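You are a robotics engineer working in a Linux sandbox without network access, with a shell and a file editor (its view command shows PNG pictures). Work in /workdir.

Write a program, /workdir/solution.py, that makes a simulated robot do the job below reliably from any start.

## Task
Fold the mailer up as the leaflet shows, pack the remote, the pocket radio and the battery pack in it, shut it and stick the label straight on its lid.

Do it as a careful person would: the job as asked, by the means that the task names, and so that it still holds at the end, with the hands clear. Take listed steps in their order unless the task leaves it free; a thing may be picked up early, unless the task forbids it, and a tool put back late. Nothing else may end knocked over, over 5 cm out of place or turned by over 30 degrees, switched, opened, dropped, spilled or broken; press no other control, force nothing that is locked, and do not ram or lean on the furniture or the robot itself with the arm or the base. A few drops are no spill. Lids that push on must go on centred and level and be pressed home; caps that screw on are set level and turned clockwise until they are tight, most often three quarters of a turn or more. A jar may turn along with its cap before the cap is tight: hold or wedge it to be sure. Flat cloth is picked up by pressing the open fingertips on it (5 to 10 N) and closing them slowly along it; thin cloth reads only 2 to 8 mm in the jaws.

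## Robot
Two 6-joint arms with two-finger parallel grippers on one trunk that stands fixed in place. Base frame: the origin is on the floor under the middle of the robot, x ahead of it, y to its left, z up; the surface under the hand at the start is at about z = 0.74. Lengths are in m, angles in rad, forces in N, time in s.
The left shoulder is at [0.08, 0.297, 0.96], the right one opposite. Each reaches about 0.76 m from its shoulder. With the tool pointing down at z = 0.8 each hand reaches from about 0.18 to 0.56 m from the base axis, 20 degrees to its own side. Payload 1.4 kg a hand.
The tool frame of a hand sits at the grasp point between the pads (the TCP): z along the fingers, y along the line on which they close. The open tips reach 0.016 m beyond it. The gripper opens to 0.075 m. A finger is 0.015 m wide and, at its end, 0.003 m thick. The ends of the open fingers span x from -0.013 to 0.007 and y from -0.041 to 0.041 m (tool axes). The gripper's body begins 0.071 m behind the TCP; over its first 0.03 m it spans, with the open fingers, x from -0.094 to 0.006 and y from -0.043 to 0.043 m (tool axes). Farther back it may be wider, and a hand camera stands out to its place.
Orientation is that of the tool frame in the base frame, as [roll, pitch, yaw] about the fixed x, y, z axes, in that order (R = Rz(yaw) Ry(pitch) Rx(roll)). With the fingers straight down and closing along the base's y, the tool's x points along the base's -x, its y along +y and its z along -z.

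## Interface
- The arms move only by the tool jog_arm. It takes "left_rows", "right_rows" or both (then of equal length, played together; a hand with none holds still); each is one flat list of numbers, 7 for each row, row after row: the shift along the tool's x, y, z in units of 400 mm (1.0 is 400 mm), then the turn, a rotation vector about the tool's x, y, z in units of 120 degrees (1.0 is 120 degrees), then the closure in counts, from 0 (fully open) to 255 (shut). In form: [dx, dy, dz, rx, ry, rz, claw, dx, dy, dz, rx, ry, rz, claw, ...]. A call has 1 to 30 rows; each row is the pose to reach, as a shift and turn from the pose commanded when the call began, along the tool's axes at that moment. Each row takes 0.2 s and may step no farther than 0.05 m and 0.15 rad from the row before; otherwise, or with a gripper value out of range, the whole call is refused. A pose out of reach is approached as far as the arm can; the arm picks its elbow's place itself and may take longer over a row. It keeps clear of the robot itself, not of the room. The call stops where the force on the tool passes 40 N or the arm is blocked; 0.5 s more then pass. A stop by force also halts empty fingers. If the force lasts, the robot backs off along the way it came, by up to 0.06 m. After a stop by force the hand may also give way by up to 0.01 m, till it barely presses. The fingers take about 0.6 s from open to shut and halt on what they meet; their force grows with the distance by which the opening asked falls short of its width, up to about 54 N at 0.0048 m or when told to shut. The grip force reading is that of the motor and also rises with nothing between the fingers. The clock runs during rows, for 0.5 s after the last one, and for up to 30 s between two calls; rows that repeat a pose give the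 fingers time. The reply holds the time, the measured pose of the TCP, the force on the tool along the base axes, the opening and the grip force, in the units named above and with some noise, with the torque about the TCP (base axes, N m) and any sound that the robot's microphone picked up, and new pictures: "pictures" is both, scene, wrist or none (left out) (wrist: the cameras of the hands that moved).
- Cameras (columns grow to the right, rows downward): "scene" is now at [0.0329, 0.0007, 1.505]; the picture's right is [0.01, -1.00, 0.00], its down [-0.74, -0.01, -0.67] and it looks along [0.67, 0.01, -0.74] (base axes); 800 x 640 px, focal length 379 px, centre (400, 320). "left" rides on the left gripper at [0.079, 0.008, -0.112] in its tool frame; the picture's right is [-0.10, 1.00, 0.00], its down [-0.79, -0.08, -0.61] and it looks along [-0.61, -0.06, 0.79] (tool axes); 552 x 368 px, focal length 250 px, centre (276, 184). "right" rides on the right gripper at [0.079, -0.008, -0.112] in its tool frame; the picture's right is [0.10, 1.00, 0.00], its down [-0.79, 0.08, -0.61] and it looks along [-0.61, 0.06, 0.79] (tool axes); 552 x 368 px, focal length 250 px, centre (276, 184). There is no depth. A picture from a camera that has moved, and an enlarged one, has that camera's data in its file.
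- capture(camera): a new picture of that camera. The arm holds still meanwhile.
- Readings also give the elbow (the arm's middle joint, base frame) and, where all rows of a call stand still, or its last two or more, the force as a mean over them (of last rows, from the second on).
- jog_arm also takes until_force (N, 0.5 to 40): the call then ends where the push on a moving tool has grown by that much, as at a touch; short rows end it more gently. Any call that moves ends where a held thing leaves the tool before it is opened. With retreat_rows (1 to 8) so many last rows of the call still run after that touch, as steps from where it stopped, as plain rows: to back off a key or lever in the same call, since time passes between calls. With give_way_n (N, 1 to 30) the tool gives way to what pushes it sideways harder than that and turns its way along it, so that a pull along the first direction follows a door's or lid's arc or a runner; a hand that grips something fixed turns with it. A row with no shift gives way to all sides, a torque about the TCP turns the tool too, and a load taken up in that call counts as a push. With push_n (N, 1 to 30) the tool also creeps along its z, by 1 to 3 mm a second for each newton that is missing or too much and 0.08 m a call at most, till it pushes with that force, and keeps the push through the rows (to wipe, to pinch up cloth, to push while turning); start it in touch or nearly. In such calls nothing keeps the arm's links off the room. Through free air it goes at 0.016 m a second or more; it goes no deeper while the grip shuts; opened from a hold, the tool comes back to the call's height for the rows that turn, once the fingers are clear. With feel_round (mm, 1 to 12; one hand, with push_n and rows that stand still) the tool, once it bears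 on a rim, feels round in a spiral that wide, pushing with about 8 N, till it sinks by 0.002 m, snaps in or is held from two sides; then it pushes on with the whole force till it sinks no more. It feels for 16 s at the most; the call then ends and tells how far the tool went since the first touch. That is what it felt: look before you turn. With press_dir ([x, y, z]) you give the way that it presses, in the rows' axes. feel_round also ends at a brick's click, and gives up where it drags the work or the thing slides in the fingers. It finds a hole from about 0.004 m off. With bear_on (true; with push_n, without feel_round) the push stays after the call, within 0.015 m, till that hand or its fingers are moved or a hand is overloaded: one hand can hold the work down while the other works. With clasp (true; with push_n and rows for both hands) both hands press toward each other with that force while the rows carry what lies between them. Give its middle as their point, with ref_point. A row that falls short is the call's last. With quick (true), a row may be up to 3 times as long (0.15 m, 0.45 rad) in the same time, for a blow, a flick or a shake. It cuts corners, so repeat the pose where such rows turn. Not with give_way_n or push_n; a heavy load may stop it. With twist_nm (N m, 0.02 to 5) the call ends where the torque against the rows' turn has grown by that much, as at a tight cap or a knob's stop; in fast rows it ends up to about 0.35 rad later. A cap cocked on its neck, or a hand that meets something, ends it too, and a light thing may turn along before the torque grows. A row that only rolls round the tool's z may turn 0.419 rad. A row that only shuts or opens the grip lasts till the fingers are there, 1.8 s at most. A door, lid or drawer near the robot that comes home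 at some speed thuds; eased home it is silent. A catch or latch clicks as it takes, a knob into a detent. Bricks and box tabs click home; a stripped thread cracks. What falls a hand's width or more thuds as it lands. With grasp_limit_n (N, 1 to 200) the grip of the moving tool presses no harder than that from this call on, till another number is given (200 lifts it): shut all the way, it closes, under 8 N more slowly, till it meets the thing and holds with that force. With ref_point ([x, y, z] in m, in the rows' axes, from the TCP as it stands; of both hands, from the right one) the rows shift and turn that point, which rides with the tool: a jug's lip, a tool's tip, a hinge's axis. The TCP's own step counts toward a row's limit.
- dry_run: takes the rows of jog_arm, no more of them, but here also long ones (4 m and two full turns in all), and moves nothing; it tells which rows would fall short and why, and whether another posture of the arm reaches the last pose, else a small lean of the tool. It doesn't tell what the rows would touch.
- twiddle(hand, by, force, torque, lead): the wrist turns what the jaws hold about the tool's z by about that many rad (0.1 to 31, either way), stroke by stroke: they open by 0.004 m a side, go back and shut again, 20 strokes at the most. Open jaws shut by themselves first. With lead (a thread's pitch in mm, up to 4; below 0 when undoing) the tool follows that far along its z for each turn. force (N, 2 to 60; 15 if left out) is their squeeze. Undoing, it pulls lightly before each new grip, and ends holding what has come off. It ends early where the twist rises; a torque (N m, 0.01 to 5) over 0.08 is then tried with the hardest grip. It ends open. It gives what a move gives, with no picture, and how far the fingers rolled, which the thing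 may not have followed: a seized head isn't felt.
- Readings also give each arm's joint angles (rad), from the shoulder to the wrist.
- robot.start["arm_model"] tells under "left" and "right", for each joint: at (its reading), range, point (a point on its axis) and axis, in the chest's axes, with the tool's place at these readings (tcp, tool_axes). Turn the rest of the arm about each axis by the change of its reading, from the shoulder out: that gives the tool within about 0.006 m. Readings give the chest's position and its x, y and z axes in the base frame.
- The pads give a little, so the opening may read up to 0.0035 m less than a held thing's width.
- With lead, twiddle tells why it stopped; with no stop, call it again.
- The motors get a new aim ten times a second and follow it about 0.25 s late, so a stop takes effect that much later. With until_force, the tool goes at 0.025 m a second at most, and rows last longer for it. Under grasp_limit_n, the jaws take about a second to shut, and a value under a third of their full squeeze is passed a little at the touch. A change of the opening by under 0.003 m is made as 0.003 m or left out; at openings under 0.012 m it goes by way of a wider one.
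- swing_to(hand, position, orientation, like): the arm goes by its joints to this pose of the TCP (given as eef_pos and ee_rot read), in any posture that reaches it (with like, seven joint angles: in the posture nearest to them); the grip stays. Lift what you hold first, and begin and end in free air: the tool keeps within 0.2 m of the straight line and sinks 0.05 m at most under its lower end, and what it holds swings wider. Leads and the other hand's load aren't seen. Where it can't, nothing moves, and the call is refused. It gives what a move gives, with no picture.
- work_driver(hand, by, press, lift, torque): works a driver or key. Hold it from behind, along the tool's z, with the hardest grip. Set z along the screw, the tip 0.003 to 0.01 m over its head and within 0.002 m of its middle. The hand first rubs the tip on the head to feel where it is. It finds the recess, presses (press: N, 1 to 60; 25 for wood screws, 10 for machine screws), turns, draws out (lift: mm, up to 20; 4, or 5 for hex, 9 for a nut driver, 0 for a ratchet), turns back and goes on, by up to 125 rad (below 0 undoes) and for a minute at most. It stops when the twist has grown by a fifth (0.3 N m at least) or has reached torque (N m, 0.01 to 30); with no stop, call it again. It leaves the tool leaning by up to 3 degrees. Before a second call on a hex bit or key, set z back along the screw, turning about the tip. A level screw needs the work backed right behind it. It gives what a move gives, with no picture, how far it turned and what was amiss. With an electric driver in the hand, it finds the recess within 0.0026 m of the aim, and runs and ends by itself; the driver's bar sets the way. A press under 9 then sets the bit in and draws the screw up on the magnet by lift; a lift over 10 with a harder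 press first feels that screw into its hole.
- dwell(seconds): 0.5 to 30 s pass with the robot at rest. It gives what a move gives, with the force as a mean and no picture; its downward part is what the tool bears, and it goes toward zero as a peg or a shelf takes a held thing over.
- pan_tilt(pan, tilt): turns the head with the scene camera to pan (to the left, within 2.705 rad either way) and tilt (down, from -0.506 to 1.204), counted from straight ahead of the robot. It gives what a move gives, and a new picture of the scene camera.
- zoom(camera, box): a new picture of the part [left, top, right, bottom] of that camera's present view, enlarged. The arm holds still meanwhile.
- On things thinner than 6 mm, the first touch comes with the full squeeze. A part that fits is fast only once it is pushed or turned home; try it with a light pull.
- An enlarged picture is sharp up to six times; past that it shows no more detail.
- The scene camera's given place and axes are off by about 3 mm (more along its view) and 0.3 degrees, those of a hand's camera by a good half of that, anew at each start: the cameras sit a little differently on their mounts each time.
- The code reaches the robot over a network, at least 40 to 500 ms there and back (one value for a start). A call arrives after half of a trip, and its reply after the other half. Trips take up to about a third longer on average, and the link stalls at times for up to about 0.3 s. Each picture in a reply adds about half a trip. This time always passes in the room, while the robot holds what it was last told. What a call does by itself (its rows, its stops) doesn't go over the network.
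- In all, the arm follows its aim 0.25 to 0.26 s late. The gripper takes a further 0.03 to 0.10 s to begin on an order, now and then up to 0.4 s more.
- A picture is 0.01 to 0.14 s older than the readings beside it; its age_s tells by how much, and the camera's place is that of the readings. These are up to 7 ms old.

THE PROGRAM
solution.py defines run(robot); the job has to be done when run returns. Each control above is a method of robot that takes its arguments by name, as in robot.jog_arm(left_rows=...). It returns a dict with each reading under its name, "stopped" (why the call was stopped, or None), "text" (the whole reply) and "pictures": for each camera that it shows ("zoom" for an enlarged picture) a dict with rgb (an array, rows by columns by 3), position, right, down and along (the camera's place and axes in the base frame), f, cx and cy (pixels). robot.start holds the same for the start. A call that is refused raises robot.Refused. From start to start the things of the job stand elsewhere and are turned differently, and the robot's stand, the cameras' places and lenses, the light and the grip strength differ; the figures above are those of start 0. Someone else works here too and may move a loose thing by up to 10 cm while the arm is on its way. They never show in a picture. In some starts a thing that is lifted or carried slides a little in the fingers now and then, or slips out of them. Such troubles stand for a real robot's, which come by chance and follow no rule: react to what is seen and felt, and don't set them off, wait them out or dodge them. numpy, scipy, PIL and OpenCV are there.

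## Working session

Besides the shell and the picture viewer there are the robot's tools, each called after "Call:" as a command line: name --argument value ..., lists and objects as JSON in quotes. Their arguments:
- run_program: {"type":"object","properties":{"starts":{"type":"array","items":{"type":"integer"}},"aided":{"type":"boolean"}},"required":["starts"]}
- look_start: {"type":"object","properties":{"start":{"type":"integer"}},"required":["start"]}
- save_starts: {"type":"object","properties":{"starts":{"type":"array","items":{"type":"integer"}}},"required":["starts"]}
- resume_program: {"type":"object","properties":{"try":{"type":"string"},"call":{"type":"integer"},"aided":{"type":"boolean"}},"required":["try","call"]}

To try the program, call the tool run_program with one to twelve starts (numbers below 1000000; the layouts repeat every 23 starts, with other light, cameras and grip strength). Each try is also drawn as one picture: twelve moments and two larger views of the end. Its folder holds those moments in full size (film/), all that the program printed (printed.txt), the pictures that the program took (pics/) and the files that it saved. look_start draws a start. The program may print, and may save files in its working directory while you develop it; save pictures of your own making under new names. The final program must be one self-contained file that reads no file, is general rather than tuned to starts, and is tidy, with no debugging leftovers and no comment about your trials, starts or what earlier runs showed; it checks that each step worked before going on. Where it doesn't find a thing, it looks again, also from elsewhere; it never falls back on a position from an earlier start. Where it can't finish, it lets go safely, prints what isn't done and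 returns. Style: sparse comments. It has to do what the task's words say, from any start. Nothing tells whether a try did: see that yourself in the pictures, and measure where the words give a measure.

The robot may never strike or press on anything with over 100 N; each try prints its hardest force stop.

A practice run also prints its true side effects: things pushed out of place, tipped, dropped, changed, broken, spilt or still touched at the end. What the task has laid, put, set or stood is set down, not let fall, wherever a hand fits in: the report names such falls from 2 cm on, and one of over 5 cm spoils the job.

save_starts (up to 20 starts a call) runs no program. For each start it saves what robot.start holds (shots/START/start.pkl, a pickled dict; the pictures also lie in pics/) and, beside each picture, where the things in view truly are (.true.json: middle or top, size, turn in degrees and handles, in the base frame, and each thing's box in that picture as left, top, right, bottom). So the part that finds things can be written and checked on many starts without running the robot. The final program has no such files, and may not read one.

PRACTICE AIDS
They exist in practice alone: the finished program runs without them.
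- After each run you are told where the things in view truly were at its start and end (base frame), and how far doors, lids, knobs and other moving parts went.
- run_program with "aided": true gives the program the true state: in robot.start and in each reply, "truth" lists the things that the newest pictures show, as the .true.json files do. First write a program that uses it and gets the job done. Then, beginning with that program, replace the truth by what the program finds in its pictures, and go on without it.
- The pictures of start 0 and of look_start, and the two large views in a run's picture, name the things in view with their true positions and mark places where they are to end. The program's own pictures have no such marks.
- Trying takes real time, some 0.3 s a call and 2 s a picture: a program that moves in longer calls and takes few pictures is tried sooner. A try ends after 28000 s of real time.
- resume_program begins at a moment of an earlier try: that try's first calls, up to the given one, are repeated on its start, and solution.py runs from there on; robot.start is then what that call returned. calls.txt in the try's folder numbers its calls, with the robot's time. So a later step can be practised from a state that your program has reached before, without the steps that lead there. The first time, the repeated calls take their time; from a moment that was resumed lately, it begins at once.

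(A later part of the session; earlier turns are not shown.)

```bash
cd /workdir && ls src tmp runs && wc -l src/*.py && cat tmp/e16.py
```

```text
runs:
002_start0
003_start0
004_start0
005_start5
005_start7
006_start5
007_start5
008_start5
009_start5
010_start5
011_start5
012_start5
013_start5
014_start5
015_start5
016_start5
017_start5

src:
a_core.py
b_model.py
c_robot.py
d_see.py
e_survey.py
x_dev.py

tmp:
all.png
bounds.pkl
cal1.pkl
cal1.py
cal2.py
cal3.py
cal4.py
e1.py
e10.py
e11.py
e12.py
e13.py
e14.py
e15.py
e16.py
e2.py
e3.py
e4.py
e5.py
e6.py
e7.py
e8.py
e9.py
fake.py
fitc.py
fitc2.py
fitc3.py
g.py
ik.py
k.py
lg.py
lg2.py
piv.py
reach.py
rect.png
rect.py
sum.py
t1.py
t10.py
t11.py
t2.py
t3.py
t4.py
t5.py
t6.py
t7.py
t8.py
t9.py
v.png
v2.png
  103 src/a_core.py
  101 src/b_model.py
  293 src/c_robot.py
  135 src/d_see.py
   95 src/e_survey.py
  108 src/x_dev.py
  835 total
def run(robot):
    job=restore(robot)
    bot,L,R=job.bot,job.left,job.right
    W=lambda *f: job.B[:3,:3]@vec(*f)
    def hold(arm,H,f=20,claw=SHUT,lift=0.05):
        bot.travel({arm:(shifted(H,lift*UP),claw)})
        bot.move({arm:[shifted(H,0.007*UP),arm.pressing(H,W(0,0,-2)),arm.pressing(H,W(0,0,-f))]},speed=0.1); say(job,arm,'hold'); follow(job)
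    def let_go(arm,H,lift=0.05):
        bot.move({arm:[H,shifted(H,lift*UP)]})
    def pinch_lift(arm,edge,az,length,roll,squeeze=16,press=22):
        d=heading(az,90); edge=vec(*edge,0); b=edge+75*d+3*UP
        def g(a,tilt,gap=75):
            return job.tool(a+gap/2*(d*np.cos(rad(tilt))+UP*np.sin(rad(tilt))),az,tilt,roll)
        s=np.sign(g(edge,0)[:3,1]@W(*(-d))); pt=lambda:(0,s*arm.gap/2,TIP)
        P=lambda p: job.at(*p)
        bot.travel({arm:(g(edge-7*d+50*UP,10),OPEN)}); bot.move({arm:g(edge-7*d+9*UP,10)}); bot.settle({arm:g(edge-7*d+9*UP,10)},0.002,1)
        bot.move({arm:[arm.pressing(g(edge-7*d,10),W(0,0,-1.5),P(edge)),arm.pressing(g(edge+3*d,10),W(0,0,-1.5)+W(*d),P(edge))]},speed=0.04); say(job,arm,'touch',pt())
        edge=edge+3*d; b=b+3*d
        bot.move({arm:[arm.pressing(g(edge,2.3),W(0,0,-3)),arm.pressing(g(edge,2.3),W(0,0,-press))]},speed=0.08); say(job,arm,'press',pt())
        bot.grip({arm:SHUT},grasp_limit_n=squeeze); say(job,arm,f'squeeze {arm.gap} {bot.reply[arm.hand+"_gripper_force"]}',pt())
        for th in (8,16,24,32,42):
            a=edge+length*(d-d*np.cos(rad(th))+UP*np.sin(rad(th))); v=b-a
            T=g(a,np.degrees(np.arctan2(v[2],v@d)),np.linalg.norm(v))
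            bot.move({arm:arm.pressing(T,W(0,0,-press),P(b))},speed=0.1); say(job,arm,f'th {th} {arm.gap}',pt())
        look(job,'pinched',(0,-60,0),0.15)
        bot.move({arm:(T,SHUT)}); bot.grip({arm:OPEN},grasp_limit_n=200)
        bot.move({arm:[shifted(T,W(*(-0.012*d+0.015*UP))),g(edge+70*UP,0)]}); say(job,arm,'off'); follow(job)
    follow(job)
    pinch_lift(R,(50,-129.3),90,65.3,-90)
    if truth(bot.reply).get('front wall',{}).get('now',99)<6: return
    H=job.tool((-10,100,5),0,35,0); hold(L,H,20,lift=0.06)
    def f(a,r,tilt=22):
        T=job.tool((20,64-r*np.cos(rad(a)),r*np.sin(rad(a))),90,tilt,-90)
        return finger_pose(job,T,0.075,(0,-1,0))
    bot.move({R:[f(10,205),f(1,205)]}); bot.move({R:f(1,188)},speed=0.05); say(job,R,'under')
    for a in (12,25,40,55):
        bot.move({R:R.pressing(f(a,182-a/6),W(0,2,2))},speed=0.12); say(job,R,f'base {a}')
    look(job,'base up',(0,0,50))
    bot.move({R:[f(a,178) for a in (40,25,15)]+[f(10,205),f(20,235),f(42,235)]}); say(job,R,'off')
    let_go(L,H,0.1); say(job,L,'free'); follow(job)
    look(job,'free',(0,50,50))
    checkpoint(job,'broken')
```

```bash
cd /workdir && cat src/a_core.py src/b_model.py src/c_robot.py
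```

```text
import numpy as np
import cv2
from scipy.optimize import least_squares
from scipy.spatial.transform import Rotation

HANDS = ('left', 'right')
UP = np.array([0.0, 0.0, 1.0])
rad = np.radians


def vec(*a):
    return np.array(a, float)


def unit(v):
    v = np.asarray(v, float)
    return v / np.linalg.norm(v)


def rot(v):
    return cv2.Rodrigues(np.asarray(v, float))[0]


def rotvec(R):
    return Rotation.from_matrix(R).as_rotvec()


def pose(R=np.eye(3), p=(0, 0, 0)):
    T = np.eye(4)
    T[:3, :3], T[:3, 3] = R, p
    return T


def inv(T):
    return pose(T[:3, :3].T, -T[:3, :3].T @ T[:3, 3])


def apply(T, P):
    return np.asarray(P, float) @ T[:3, :3].T + T[:3, 3]


def hinge(point, axis, angle):
    R = rot(np.asarray(axis, float) * angle)
    return pose(R, point - R @ point)


def blend(A, B, t):
    R = rot(rotvec(B[:3, :3] @ A[:3, :3].T) * t) @ A[:3, :3]
    return pose(R, A[:3, 3] + (B[:3, 3] - A[:3, 3]) * t)


def apart(A, B):
    return np.linalg.norm(A[:3, 3] - B[:3, 3]), np.linalg.norm(rotvec(A[:3, :3].T @ B[:3, :3]))


def wrap(a, period=2 * np.pi):
    return (a + period / 2) % period - period / 2


def read_pose(reply, hand):
    return pose(Rotation.from_euler('xyz', reply[hand + '_ee_rot']).as_matrix(), reply[hand + '_eef_pos'])


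class Chain:
    """Kinematics of one arm, in the base frame."""
    JOINTS = [0, 1, 3, 4, 5, 6]

    def __init__(self, start, hand):
        m = start['arm_model'][hand]
        chest = pose(np.array(start['chest axes']).T, start['chest position'])
        pick = lambda key: np.array(m[key], float)[self.JOINTS]
        self.at, self.range = pick('at'), pick('range')
        self.point = apply(chest, pick('point'))
        self.axis = np.array([unit(chest[:3, :3] @ a) for a in pick('axis')])
        self.tool = chest @ pose(Rotation.from_matrix(np.array(m['tool_axes']).T).as_matrix(), m['tcp'])

    def frames(self, q):
        T, points, axes = np.eye(4), [], []
        for p, a, d in zip(self.point, self.axis, q - self.at):
            points.append(T[:3, :3] @ p + T[:3, 3])
            axes.append(T[:3, :3] @ a)
            T = T @ hinge(p, a, d)
        return T @ self.tool, np.array(points), np.array(axes)

    def links(self, q):
        T, out = np.eye(4), []
        for p, a, d in zip(self.point, self.axis, q - self.at):
            T = T @ hinge(p, a, d)
            out.append(T)
        return np.array(out)

    def solve(self, goal, q, margin=0.0, offset=0.0):
        lo, hi = self.range[:, 0] + margin + offset, self.range[:, 1] - margin + offset
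        q = np.clip(q, lo, hi)
        for _ in range(60):
            T, points, axes = self.frames(q)
            e = np.r_[goal[:3, 3] - T[:3, 3], 0.2 * rotvec(goal[:3, :3] @ T[:3, :3].T)]
            if np.linalg.norm(e) < 1e-4:
                break
            J = np.vstack([np.cross(axes, T[:3, 3] - points).T, 0.2 * axes.T])
            step = np.linalg.solve(J.T @ J + 2e-5 * np.eye(6), J.T @ e)
            q = np.clip(q + step * min(1.0, 0.4 / np.abs(step).max()), lo, hi)
        return q, np.linalg.norm(e)


# ---------------------------------------------------------------- the mailer
CARD = 0.003


def mirrored(half):
    return half + [(-x, y) for x, y in half[::-1]]


def make_panels():
    """name: (parent, point on the crease, axis, outline), in the flat blank's frame (lid toward +y)."""
    notch = [(10.2 * np.cos(a), -129.3 + 10.2 * np.sin(a)) for a in rad([75, 45, 20, 0])]
    round_ = [(65.5 + 22 * np.cos(a), 291 + 22 * np.sin(a)) for a in rad([0, 22, 45, 68, 90])]
    ear = [(100, 67.5), (157, 67.5), (160.4, 71), (160.4, 110.8), (134, 124.8), (100, 127.2)]
    wing = [(92.3, 131.4), (104.7, 134), (117.8, 142), (130, 155), (140, 170), (148, 184.5), (148, 227), (92.3, 246.7)]
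    table = {
        'base': (None, (0, 0), (1, 0), mirrored([(103.2, -64), (103.2, 64)])),
        'front': ('base', (0, -64), (-1, 0), mirrored(notch + [(100, -129.3), (100, -64)])),
        'back': ('base', (0, 64), (1, 0), mirrored([(100, 64), (100, 129.2)])),
        'lid': ('back', (0, 129.2), (1, 0), mirrored([(92.3, 129.2), (92.3, 253.3)])),
        'flap': ('lid', (0, 253.3), (1, 0), mirrored([(87.5, 253.3)] + round_))}
    for side, s in (('L', -1), ('R', 1)):
        for name, parent, x, outline in (
                ('fear', 'front', 100, [(x, -y) for x, y in ear[::-1]]),
                ('bear', 'back', 100, ear),
                ('wing', 'lid', 92.3, wing),
                ('outer', 'base', 103.2, [(103.2, -65.5), (168.2, -65.5), (168.2, 65.5), (103.2, 65.5)]),
                ('top', 'outer' + side, 168.2, [(168.2, -61.5), (175, -61.4), (175, 61.4), (168.2, 61.5)]),
                ('inner', 'top' + side, 175, [(175, -61.4), (238.6, -58.5), (238.6, 58.5), (175, 61.4)])):
            table[name + side] = (parent, (s * x, 0), (0, -s), [(s * a, b) for a, b in outline[::s]])
    return {n: (p, vec(*c, 500 * CARD) / 1000, vec(*a, 0), np.array(o) / 1000) for n, (p, c, a, o) in table.items()}


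PANELS = make_panels()


def panel_frames(B, angles):
    F = {}
    for name, (parent, point, axis, _) in PANELS.items():
        F[name] = B if parent is None else F[parent] @ hinge(point, axis, rad(angles.get(name, 0.0)))
    return F


def inside(poly, P):
    a, b = poly, np.roll(poly, -1, 0)
    x, y = P[:, :1], P[:, 1:2]
    with np.errstate(divide='ignore', invalid='ignore'):
        cross = ((a[:, 1] > y) != (b[:, 1] > y)) & (x < a[:, 0] + (y - a[:, 1]) * (b[:, 0] - a[:, 0]) / (b[:, 1] - a[:, 1]))
    return cross.sum(1) % 2 == 1


def make_rims(step=0.005):
    """Per panel: points along its outline, their outward normals, and whether the rim is a cut edge."""
    rims = {}
    for name, (_, _, _, poly) in PANELS.items():
        P, N = [], []
        for a, b in zip(poly, np.roll(poly, -1, 0)):
            n = max(1, int(np.linalg.norm(b - a) / step))
            P += [a + (b - a) * (i + 0.5) / n for i in range(n)]
            N += [unit([b[1] - a[1], a[0] - b[0]])] * n
        P, N = np.array(P), np.array(N)
        cut = ~np.any([inside(o[3], P + 0.001 * N) for o in PANELS.values()], 0)
        rims[name] = (np.c_[P, np.zeros(len(P))], np.c_[N, np.zeros(len(P))], cut)
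    return rims


RIMS = make_rims()


class View:
    """A picture and its camera."""

    def __init__(self, pic, T=None):
        self.rgb, self.f, self.c = pic['rgb'], pic['f'], vec(pic['cx'] - 0.5, pic['cy'] - 0.5)
        R = Rotation.from_matrix(np.array([pic['right'], pic['down'], pic['along']]).T).as_matrix()
        self.T = pose(R, pic['position']) if T is None else T
        self.h, self.w = self.rgb.shape[:2]

    def project(self, P, T=None):
        Q = apply(inv(self.T if T is None else T), P)
        return Q[..., :2] / np.maximum(Q[..., 2:], 0.01) * self.f + self.c

    def on_plane(self, uv, z):
        uv = np.asarray(uv, float)
        d = np.concatenate([(uv - self.c) / self.f, np.ones(uv.shape[:-1] + (1,))], -1) @ self.T[:3, :3].T
        return self.T[:3, 3] + d * (z - self.T[2, 3]) / d[..., 2:]

    def sample(self, image, uv):
        uv = uv.astype(np.float32)
        return cv2.remap(image, uv[..., 0], uv[..., 1], cv2.INTER_LINEAR, borderMode=cv2.BORDER_REPLICATE)


def gap_to_panels(balls, B, angles, names=PANELS):
    """Least distance from the balls to each of the named panels."""
    F, gaps = panel_frames(B, angles), {}
    for name in names:
        Q = apply(inv(F[name]), balls[:, :3])
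        across = np.linalg.norm(Q[:, None, :2] - RIMS[name][0][:, :2], axis=2).min(1) * ~inside(PANELS[name][3], Q[:, :2])
        gaps[name] = (np.hypot(across, Q[:, 2] - CARD / 2) - balls[:, 3]).min() - CARD / 2
    return gaps


# ---------------------------------------------------------------- the robot
TABLE = 0.74
TIP = 0.016
OPEN, SHUT = 0, 255
STIFFNESS = vec(80, 80, 80, 15, 10, 10)
LAG = vec(2.8, 6.0, 5.0, 2.6, 3.6, 3.8) / 1000


class Trouble(Exception):
    pass


def claw_for(gap):
    return float(np.clip(255 * (1 - gap / 0.075), 0, 255))


def tool_at(tip, along, x_hint):
    """Tool pose with the shut fingertips at tip, the fingers along `along` and the camera toward x_hint."""
    z = unit(along)
    x = unit(x_hint - z * (z @ x_hint))
    return pose(np.array([x, np.cross(z, x), z]).T, tip - TIP * z)


def heading(azimuth, tilt):
    """Unit vector that leans from straight down by tilt toward azimuth (degrees)."""
    a, t = rad(azimuth), rad(tilt)
    return vec(np.sin(t) * np.cos(a), np.sin(t) * np.sin(a), -np.cos(t))


def shifted(T, d):
    return pose(T[:3, :3], T[:3, 3] + d)


def hand_hulls(gap):
    """Convex pieces of the gripper, in the tool frame."""
    def slabs(*cuts):
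        return np.array([(x, y, z) for z, xs, ys in cuts for x in xs for y in ys]) / 1000
    h, out = 500 * gap, []
    for s in (-1, 1):
        cuts = [(15, (-6, 6.5), (s * h, s * (h + 2.5))), (-15, (-35, 7), (s * h, s * (h + 8))),
                (-58, (-78, 7), (s * (h + 3), s * (h + 27))), (-76, (-94, 7), (s * (h + 3), s * (h + 27)))]
        out += [slabs(*cuts[:2]), slabs(*cuts[1:])]
    return out + [slabs((-68, (-94, 7), (-45, 45)), (-98, (-94, 7), (-45, 45))),
                  slabs((-98, (-92, -15), (-29, 29)), (-160, (-73, -15), (-29, 29))),
                  slabs((-117, (-15, 75), (-12, 12)), (-127, (-15, 75), (-12, 12))),
                  slabs((-104, (72, 100), (-20, 20)), (-136, (72, 100), (-20, 20)))]


# Balls that cover an arm stretched ahead: link, x, z, radius (mm).
STRETCHED = vec(0, 0, np.pi / 2, 0, np.pi / 2, 0)
ARM_BALLS = np.array([(2, 80, 1224, 55), (2, 135, 1275, 40), (2, 190, 1284, 36), (2, 245, 1284, 36), (2, 295, 1284, 38),
                      (2, 338, 1277, 47), (3, 366, 1313, 35), (3, 399, 1345, 42), (4, 408, 1284, 36), (5, 445, 1284, 32)])


def hand_balls(gap):
    h, out = 500 * gap, [(x, 0, -120, r) for x, r in ((5, 13), (30, 12), (55, 12), (86, 22))]
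    for s in (-1, 1):
        out += [(x, s * 30, -81, 19) for x in (-82, -57, -32, -7)]
        out += [(x, s * (h + y), z, r) for x, y, z, r in ((-68, 14, -60, 14), (-38, 12, -50, 14), (-4, 12, -50, 13), (-45, 7, -33, 9),
                                                          (-24, 4, -14, 8), (0, 5, -22, 9), (-8, 2, 0, 7), (1, 1, 10, 6))]
    return np.array(out) / 1000


def gap_between(A, B):
    return (np.linalg.norm(A[:, None, :3] - B[:, :3], axis=2) - A[:, None, 3] - B[:, 3]).min()


def gap_to_body(A):
    d = np.c_[A[:, 0] - 0.175, A[:, 2] - 0.872]
    return (np.linalg.norm(np.maximum(d, 0), axis=1) + np.minimum(d.max(1), 0) - A[:, 3]).min()


class Arm:
    """One arm, with a model of how its true pose differs from its readings."""

    def __init__(self, start, hand):
        self.hand, self.side = hand, 1 if hand == 'left' else -1
        self.chain = Chain(start, hand)
        self.error = np.zeros(12)
        self.q = self.chain.at
        self.order = read_pose(start, hand)
        self.lead = np.zeros(6)
        self.claw = claw_for(start[hand + '_finger_gap'])
        self.mount = inv(self.order) @ View(start['pictures'][hand]).T
        self.camera, self.sights, self.fingertips = self.mount, [], []
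        self.read(start)
        self.aim_q = self.q

    def read(self, reply):
        seed = np.array(reply[self.hand + '_joint angles'])[Chain.JOINTS]
        self.q = self.chain.solve(read_pose(reply, self.hand), seed, -0.1)[0]
        self.gap, self.force = reply[self.hand + '_finger_gap'], np.array(reply[self.hand + '_wrist_force'])

    def stand(self, e):
        return pose(rot(e[:3]), e[3:6] + self.chain.point[0] - rot(e[:3]) @ self.chain.point[0])

    def true(self, q, e=None):
        e = self.error if e is None else e
        return self.stand(e) @ self.chain.frames(q + e[6:12])[0]

    def joints_for(self, T, seed, margin=0.02):
        off = self.error[6:12]
        q, miss = self.chain.solve(inv(self.stand(self.error)) @ T, seed + off, margin, off)
        return q - off, miss

    def jacobian(self, q, point):
        _, points, axes = self.chain.frames(q + self.error[6:])
        return np.cross(axes, point - points).T

    def pressing(self, T, force, point=None):
        """The aim with which the soft joints hold the tool at T while it exerts this force."""
        q = self.joints_for(T, self.aim_q)[0]
        return self.true(q + self.jacobian(q, apply(T, [0, 0, TIP]) if point is None else point).T @ force / STIFFNESS)

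    def balls(self, q, gap):
        """Middles and radii of balls that cover the arm and hand."""
        q = q + self.error[6:]
        links = self.stand(self.error) @ self.chain.links(q)
        home = self.chain.links(STRETCHED)
        arm = [(*apply(links[k] @ inv(home[k]), vec(x, 300 * self.side, z) / 1000), r / 1000) for k, x, z, r in ARM_BALLS]
        hand = hand_balls(gap)
        return np.vstack([arm, np.c_[apply(links[5] @ self.chain.tool, hand[:, :3]), hand[:, 3]]])

    @property
    def now(self):
        return self.true(self.q)

    @property
    def aim(self):
        return self.true(self.aim_q)

    @property
    def tip(self):
        return apply(self.now, [0, 0, TIP])

    def calibrate(self):
        """Fit the error model, and the camera's place on the hand, to the camera poses seen so far."""
        spread = np.r_[[0.015] * 3, [0.015] * 3, 0.008, 0.008, 0.008, 0.08, 0.008, 0.08]

        def misfit(x):
            camera = self.mount @ pose(rot(x[12:15]), x[15:])
            out = [x[:12] / spread, x[12:15] / 0.003, x[15:] / 0.002]
            for point, ray in self.fingertips:
                seen = apply(inv(camera), point)
                out.append((seen[:2] / seen[2] - ray) / 0.002)
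            for q, T, W in self.sights:
                D = inv(T) @ self.true(q, x) @ camera
                out.append(W @ np.r_[rotvec(D[:3, :3]), D[:3, 3]])
            return np.concatenate(out)
        fit = least_squares(misfit, np.r_[self.error, np.zeros(6)], loss='soft_l1', f_scale=2.0)
        self.error = fit.x[:12]
        self.camera = self.mount @ pose(rot(fit.x[12:15]), fit.x[15:])
        return fit.fun[18 + 2 * len(self.fingertips):].reshape(-1, 6)


class Robot:
    def __init__(self, robot):
        self.robot, self.calls = robot, 0
        self.left, self.right = (Arm(robot.start, h) for h in HANDS)
        self.arms = (self.left, self.right)
        self.head_fix = np.eye(4)
        self.head = View(robot.start['pictures']['scene'])
        self.heard = []

    def call(self, name, **args):
        self.calls += 1
        self.reply = getattr(self.robot, name)(**args)
        self.odd(name)
        if 'left_eef_pos' in self.reply:
            for arm in self.arms:
                arm.read(self.reply)
        return self.reply

    def odd(self, name):
        lines = [l for l in self.reply['text'].split('\n') if l and not l.startswith(('clock', 'left_', 'right_', 'chest', 'head pan', 'left joints', 'right joints', 'stops so far', 'taken')) and 'cx and cy' not in l]
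        if lines:
            print('  !', self.calls, name, lines)

    def swing(self, arm, T):
        q, miss = arm.joints_for(T, arm.chain.at)
        self.note_miss(arm, miss, -2)
        P = arm.chain.frames(q)[0]
        self.call('swing_to', hand=arm.hand, position=P[:3, 3].tolist(), orientation=Rotation.from_matrix(P[:3, :3]).as_euler('xyz').tolist(),
                  like=np.insert(q, 2, 0).tolist())
        arm.aim_q, arm.order, arm.lead = q, P, np.zeros(6)

    def turn_head(self, target):
        d = target - self.head.T[:3, 3]
        tilt = min(1.2, np.arctan2(-d[2], np.hypot(d[0], d[1])))
        self.head = View(self.call('pan_tilt', pan=float(np.arctan2(d[1], d[0])), tilt=float(tilt))['pictures']['scene'])
        return self.head

    def overview(self, points=None, margin=0.1):
        """A picture of the head camera, enlarged round the given points."""
        if points is None:
            view = View(self.call('capture', camera='scene')['pictures']['scene'])
        else:
            uv = self.head.project(points, self.head_fix @ self.head.T)
            middle, size = (uv.max(0) + uv.min(0)) / 2, np.ptp(uv, axis=0) * (1 + 2 * margin)
            half = np.clip(max(size[0] / 10, size[1] / 8), 13.4, 79) * vec(5, 4)
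            middle = np.clip(middle, half, vec(self.head.w, self.head.h) - half)
            view = View(self.call('zoom', camera='scene', box=[int(round(b)) for b in np.r_[middle - half, middle + half]])['pictures']['zoom'])
        view.T = self.head_fix @ self.head.T
        return view

    def hand_view(self, arm, reply=None):
        reply = reply or self.call('capture', camera=arm.hand)
        return View(reply['pictures'][arm.hand], arm.now @ arm.camera)

    def play(self, plans, **options):
        """Run rows given per arm as lists of (joint angles, claw)."""
        count = max(len(p) for p in plans.values())
        pieces = -(-count // 30)
        size = -(-count // pieces)
        pictures = options.pop('pictures', 'none')
        for first in range(0, count, size):
            args = {}
            for arm, plan in plans.items():
                rows, origin = [], inv(arm.order)
                for i in range(first, min(count, first + size)):
                    q, arm.claw = plan[min(i, len(plan) - 1)]
                    arm.lead = np.clip(arm.lead + (q - arm.aim_q) / 0.004, -1, 1)
                    arm.aim_q, arm.order = q, arm.chain.frames(q + LAG * arm.lead)[0]
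                    D = origin @ arm.order
                    rows += [*(D[:3, 3] / 0.4), *(rotvec(D[:3, :3]) / rad(120)), arm.claw]
                args[arm.hand + '_rows'] = [float(r) for r in rows]
            reply = self.call('jog_arm', pictures=pictures if first + size >= count else 'none', **args, **options)
            if reply['stopped'] or 'out of reach' in reply['text']:
                for arm in plans:
                    arm.aim_q, arm.order, arm.lead = arm.q, arm.chain.frames(arm.q)[0], np.zeros(6)
                break
        return reply

    def move(self, ways, speed=0.15, rest=0, **options):
        """Move along straight pieces. ways: per arm a list of poses, or of (pose, claw); the lists run in step."""
        ways = {a: [w if isinstance(w, tuple) else (w, None) for w in (way if isinstance(way, list) else [way])]
                for a, way in ways.items()}
        plans = {a: [(a.aim_q, a.claw)] for a in ways}
        for k in range(max(len(w) for w in ways.values())):
            legs, n = {}, 1
            for arm, way in ways.items():
                q, claw = plans[arm][-1]
                here = arm.true(q)
                goal, new = way[k] if k < len(way) else (here, None)
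                d, a = apart(here, goal)
                n = max(n, int(np.ceil(max(d / (0.2 * speed), a / min(0.11, 1.3 * speed)) - 1e-6)))
                legs[arm] = here, goal, claw, claw if new is None else new
            for arm, (here, goal, claw, new) in legs.items():
                for i in range(1, n + 1):
                    q, miss = arm.joints_for(blend(here, goal, i / n), plans[arm][-1][0])
                    self.note_miss(arm, miss, k)
                    plans[arm].append((q, claw + (new - claw) * i / n))
        return self.play({a: p[1:] + [p[-1]] * rest for a, p in plans.items()}, **options)

    def note_miss(self, arm, miss, k):
        if miss > 0.003:
            raise Trouble(f'a pose is out of the {arm.hand} arm\'s reach ({k}, {miss:.3f})')

    def travel(self, goals, **options):
        """Move by the joints, through free air."""
        ends = {}
        for arm, goal in goals.items():
            goal, claw = goal if isinstance(goal, tuple) else (goal, arm.claw)
            q, miss = arm.joints_for(goal, arm.chain.at)
            self.note_miss(arm, miss, -1)
            ends[arm] = q, claw
        n = 1
        while True:
            plans = {a: [(a.aim_q + (q - a.aim_q) * i / n, claw) for i in range(n + 1)] for a, (q, claw) in ends.items()}
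            worst = 0.0
            for arm, plan in plans.items():
                T = [arm.true(q) for q, _ in plan]
                worst = max([worst] + [max(np.divide(apart(A, B), (0.04, 0.11))) for A, B in zip(T, T[1:])])
            if worst <= 1:
                return self.play({a: p[1:] for a, p in plans.items()}, **options)
            n = max(n + 1, int(n * worst))

    def grip(self, claws, **options):
        return self.play({a: [(a.aim_q, c)] for a, c in claws.items()}, **options)

    def settle(self, goals, within=0.001, tries=3):
        """Trim the aim until the hands are at their goals."""
        for _ in range(tries):
            ways = {}
            for arm, goal in goals.items():
                e = apply(goal, [0, 0, TIP]) - arm.tip
                if np.linalg.norm(e) > within:
                    ways[arm] = shifted(arm.aim, 0.7 * e * min(1, 0.01 / np.linalg.norm(e)))
            if not ways:
                return
            self.move(ways)
```

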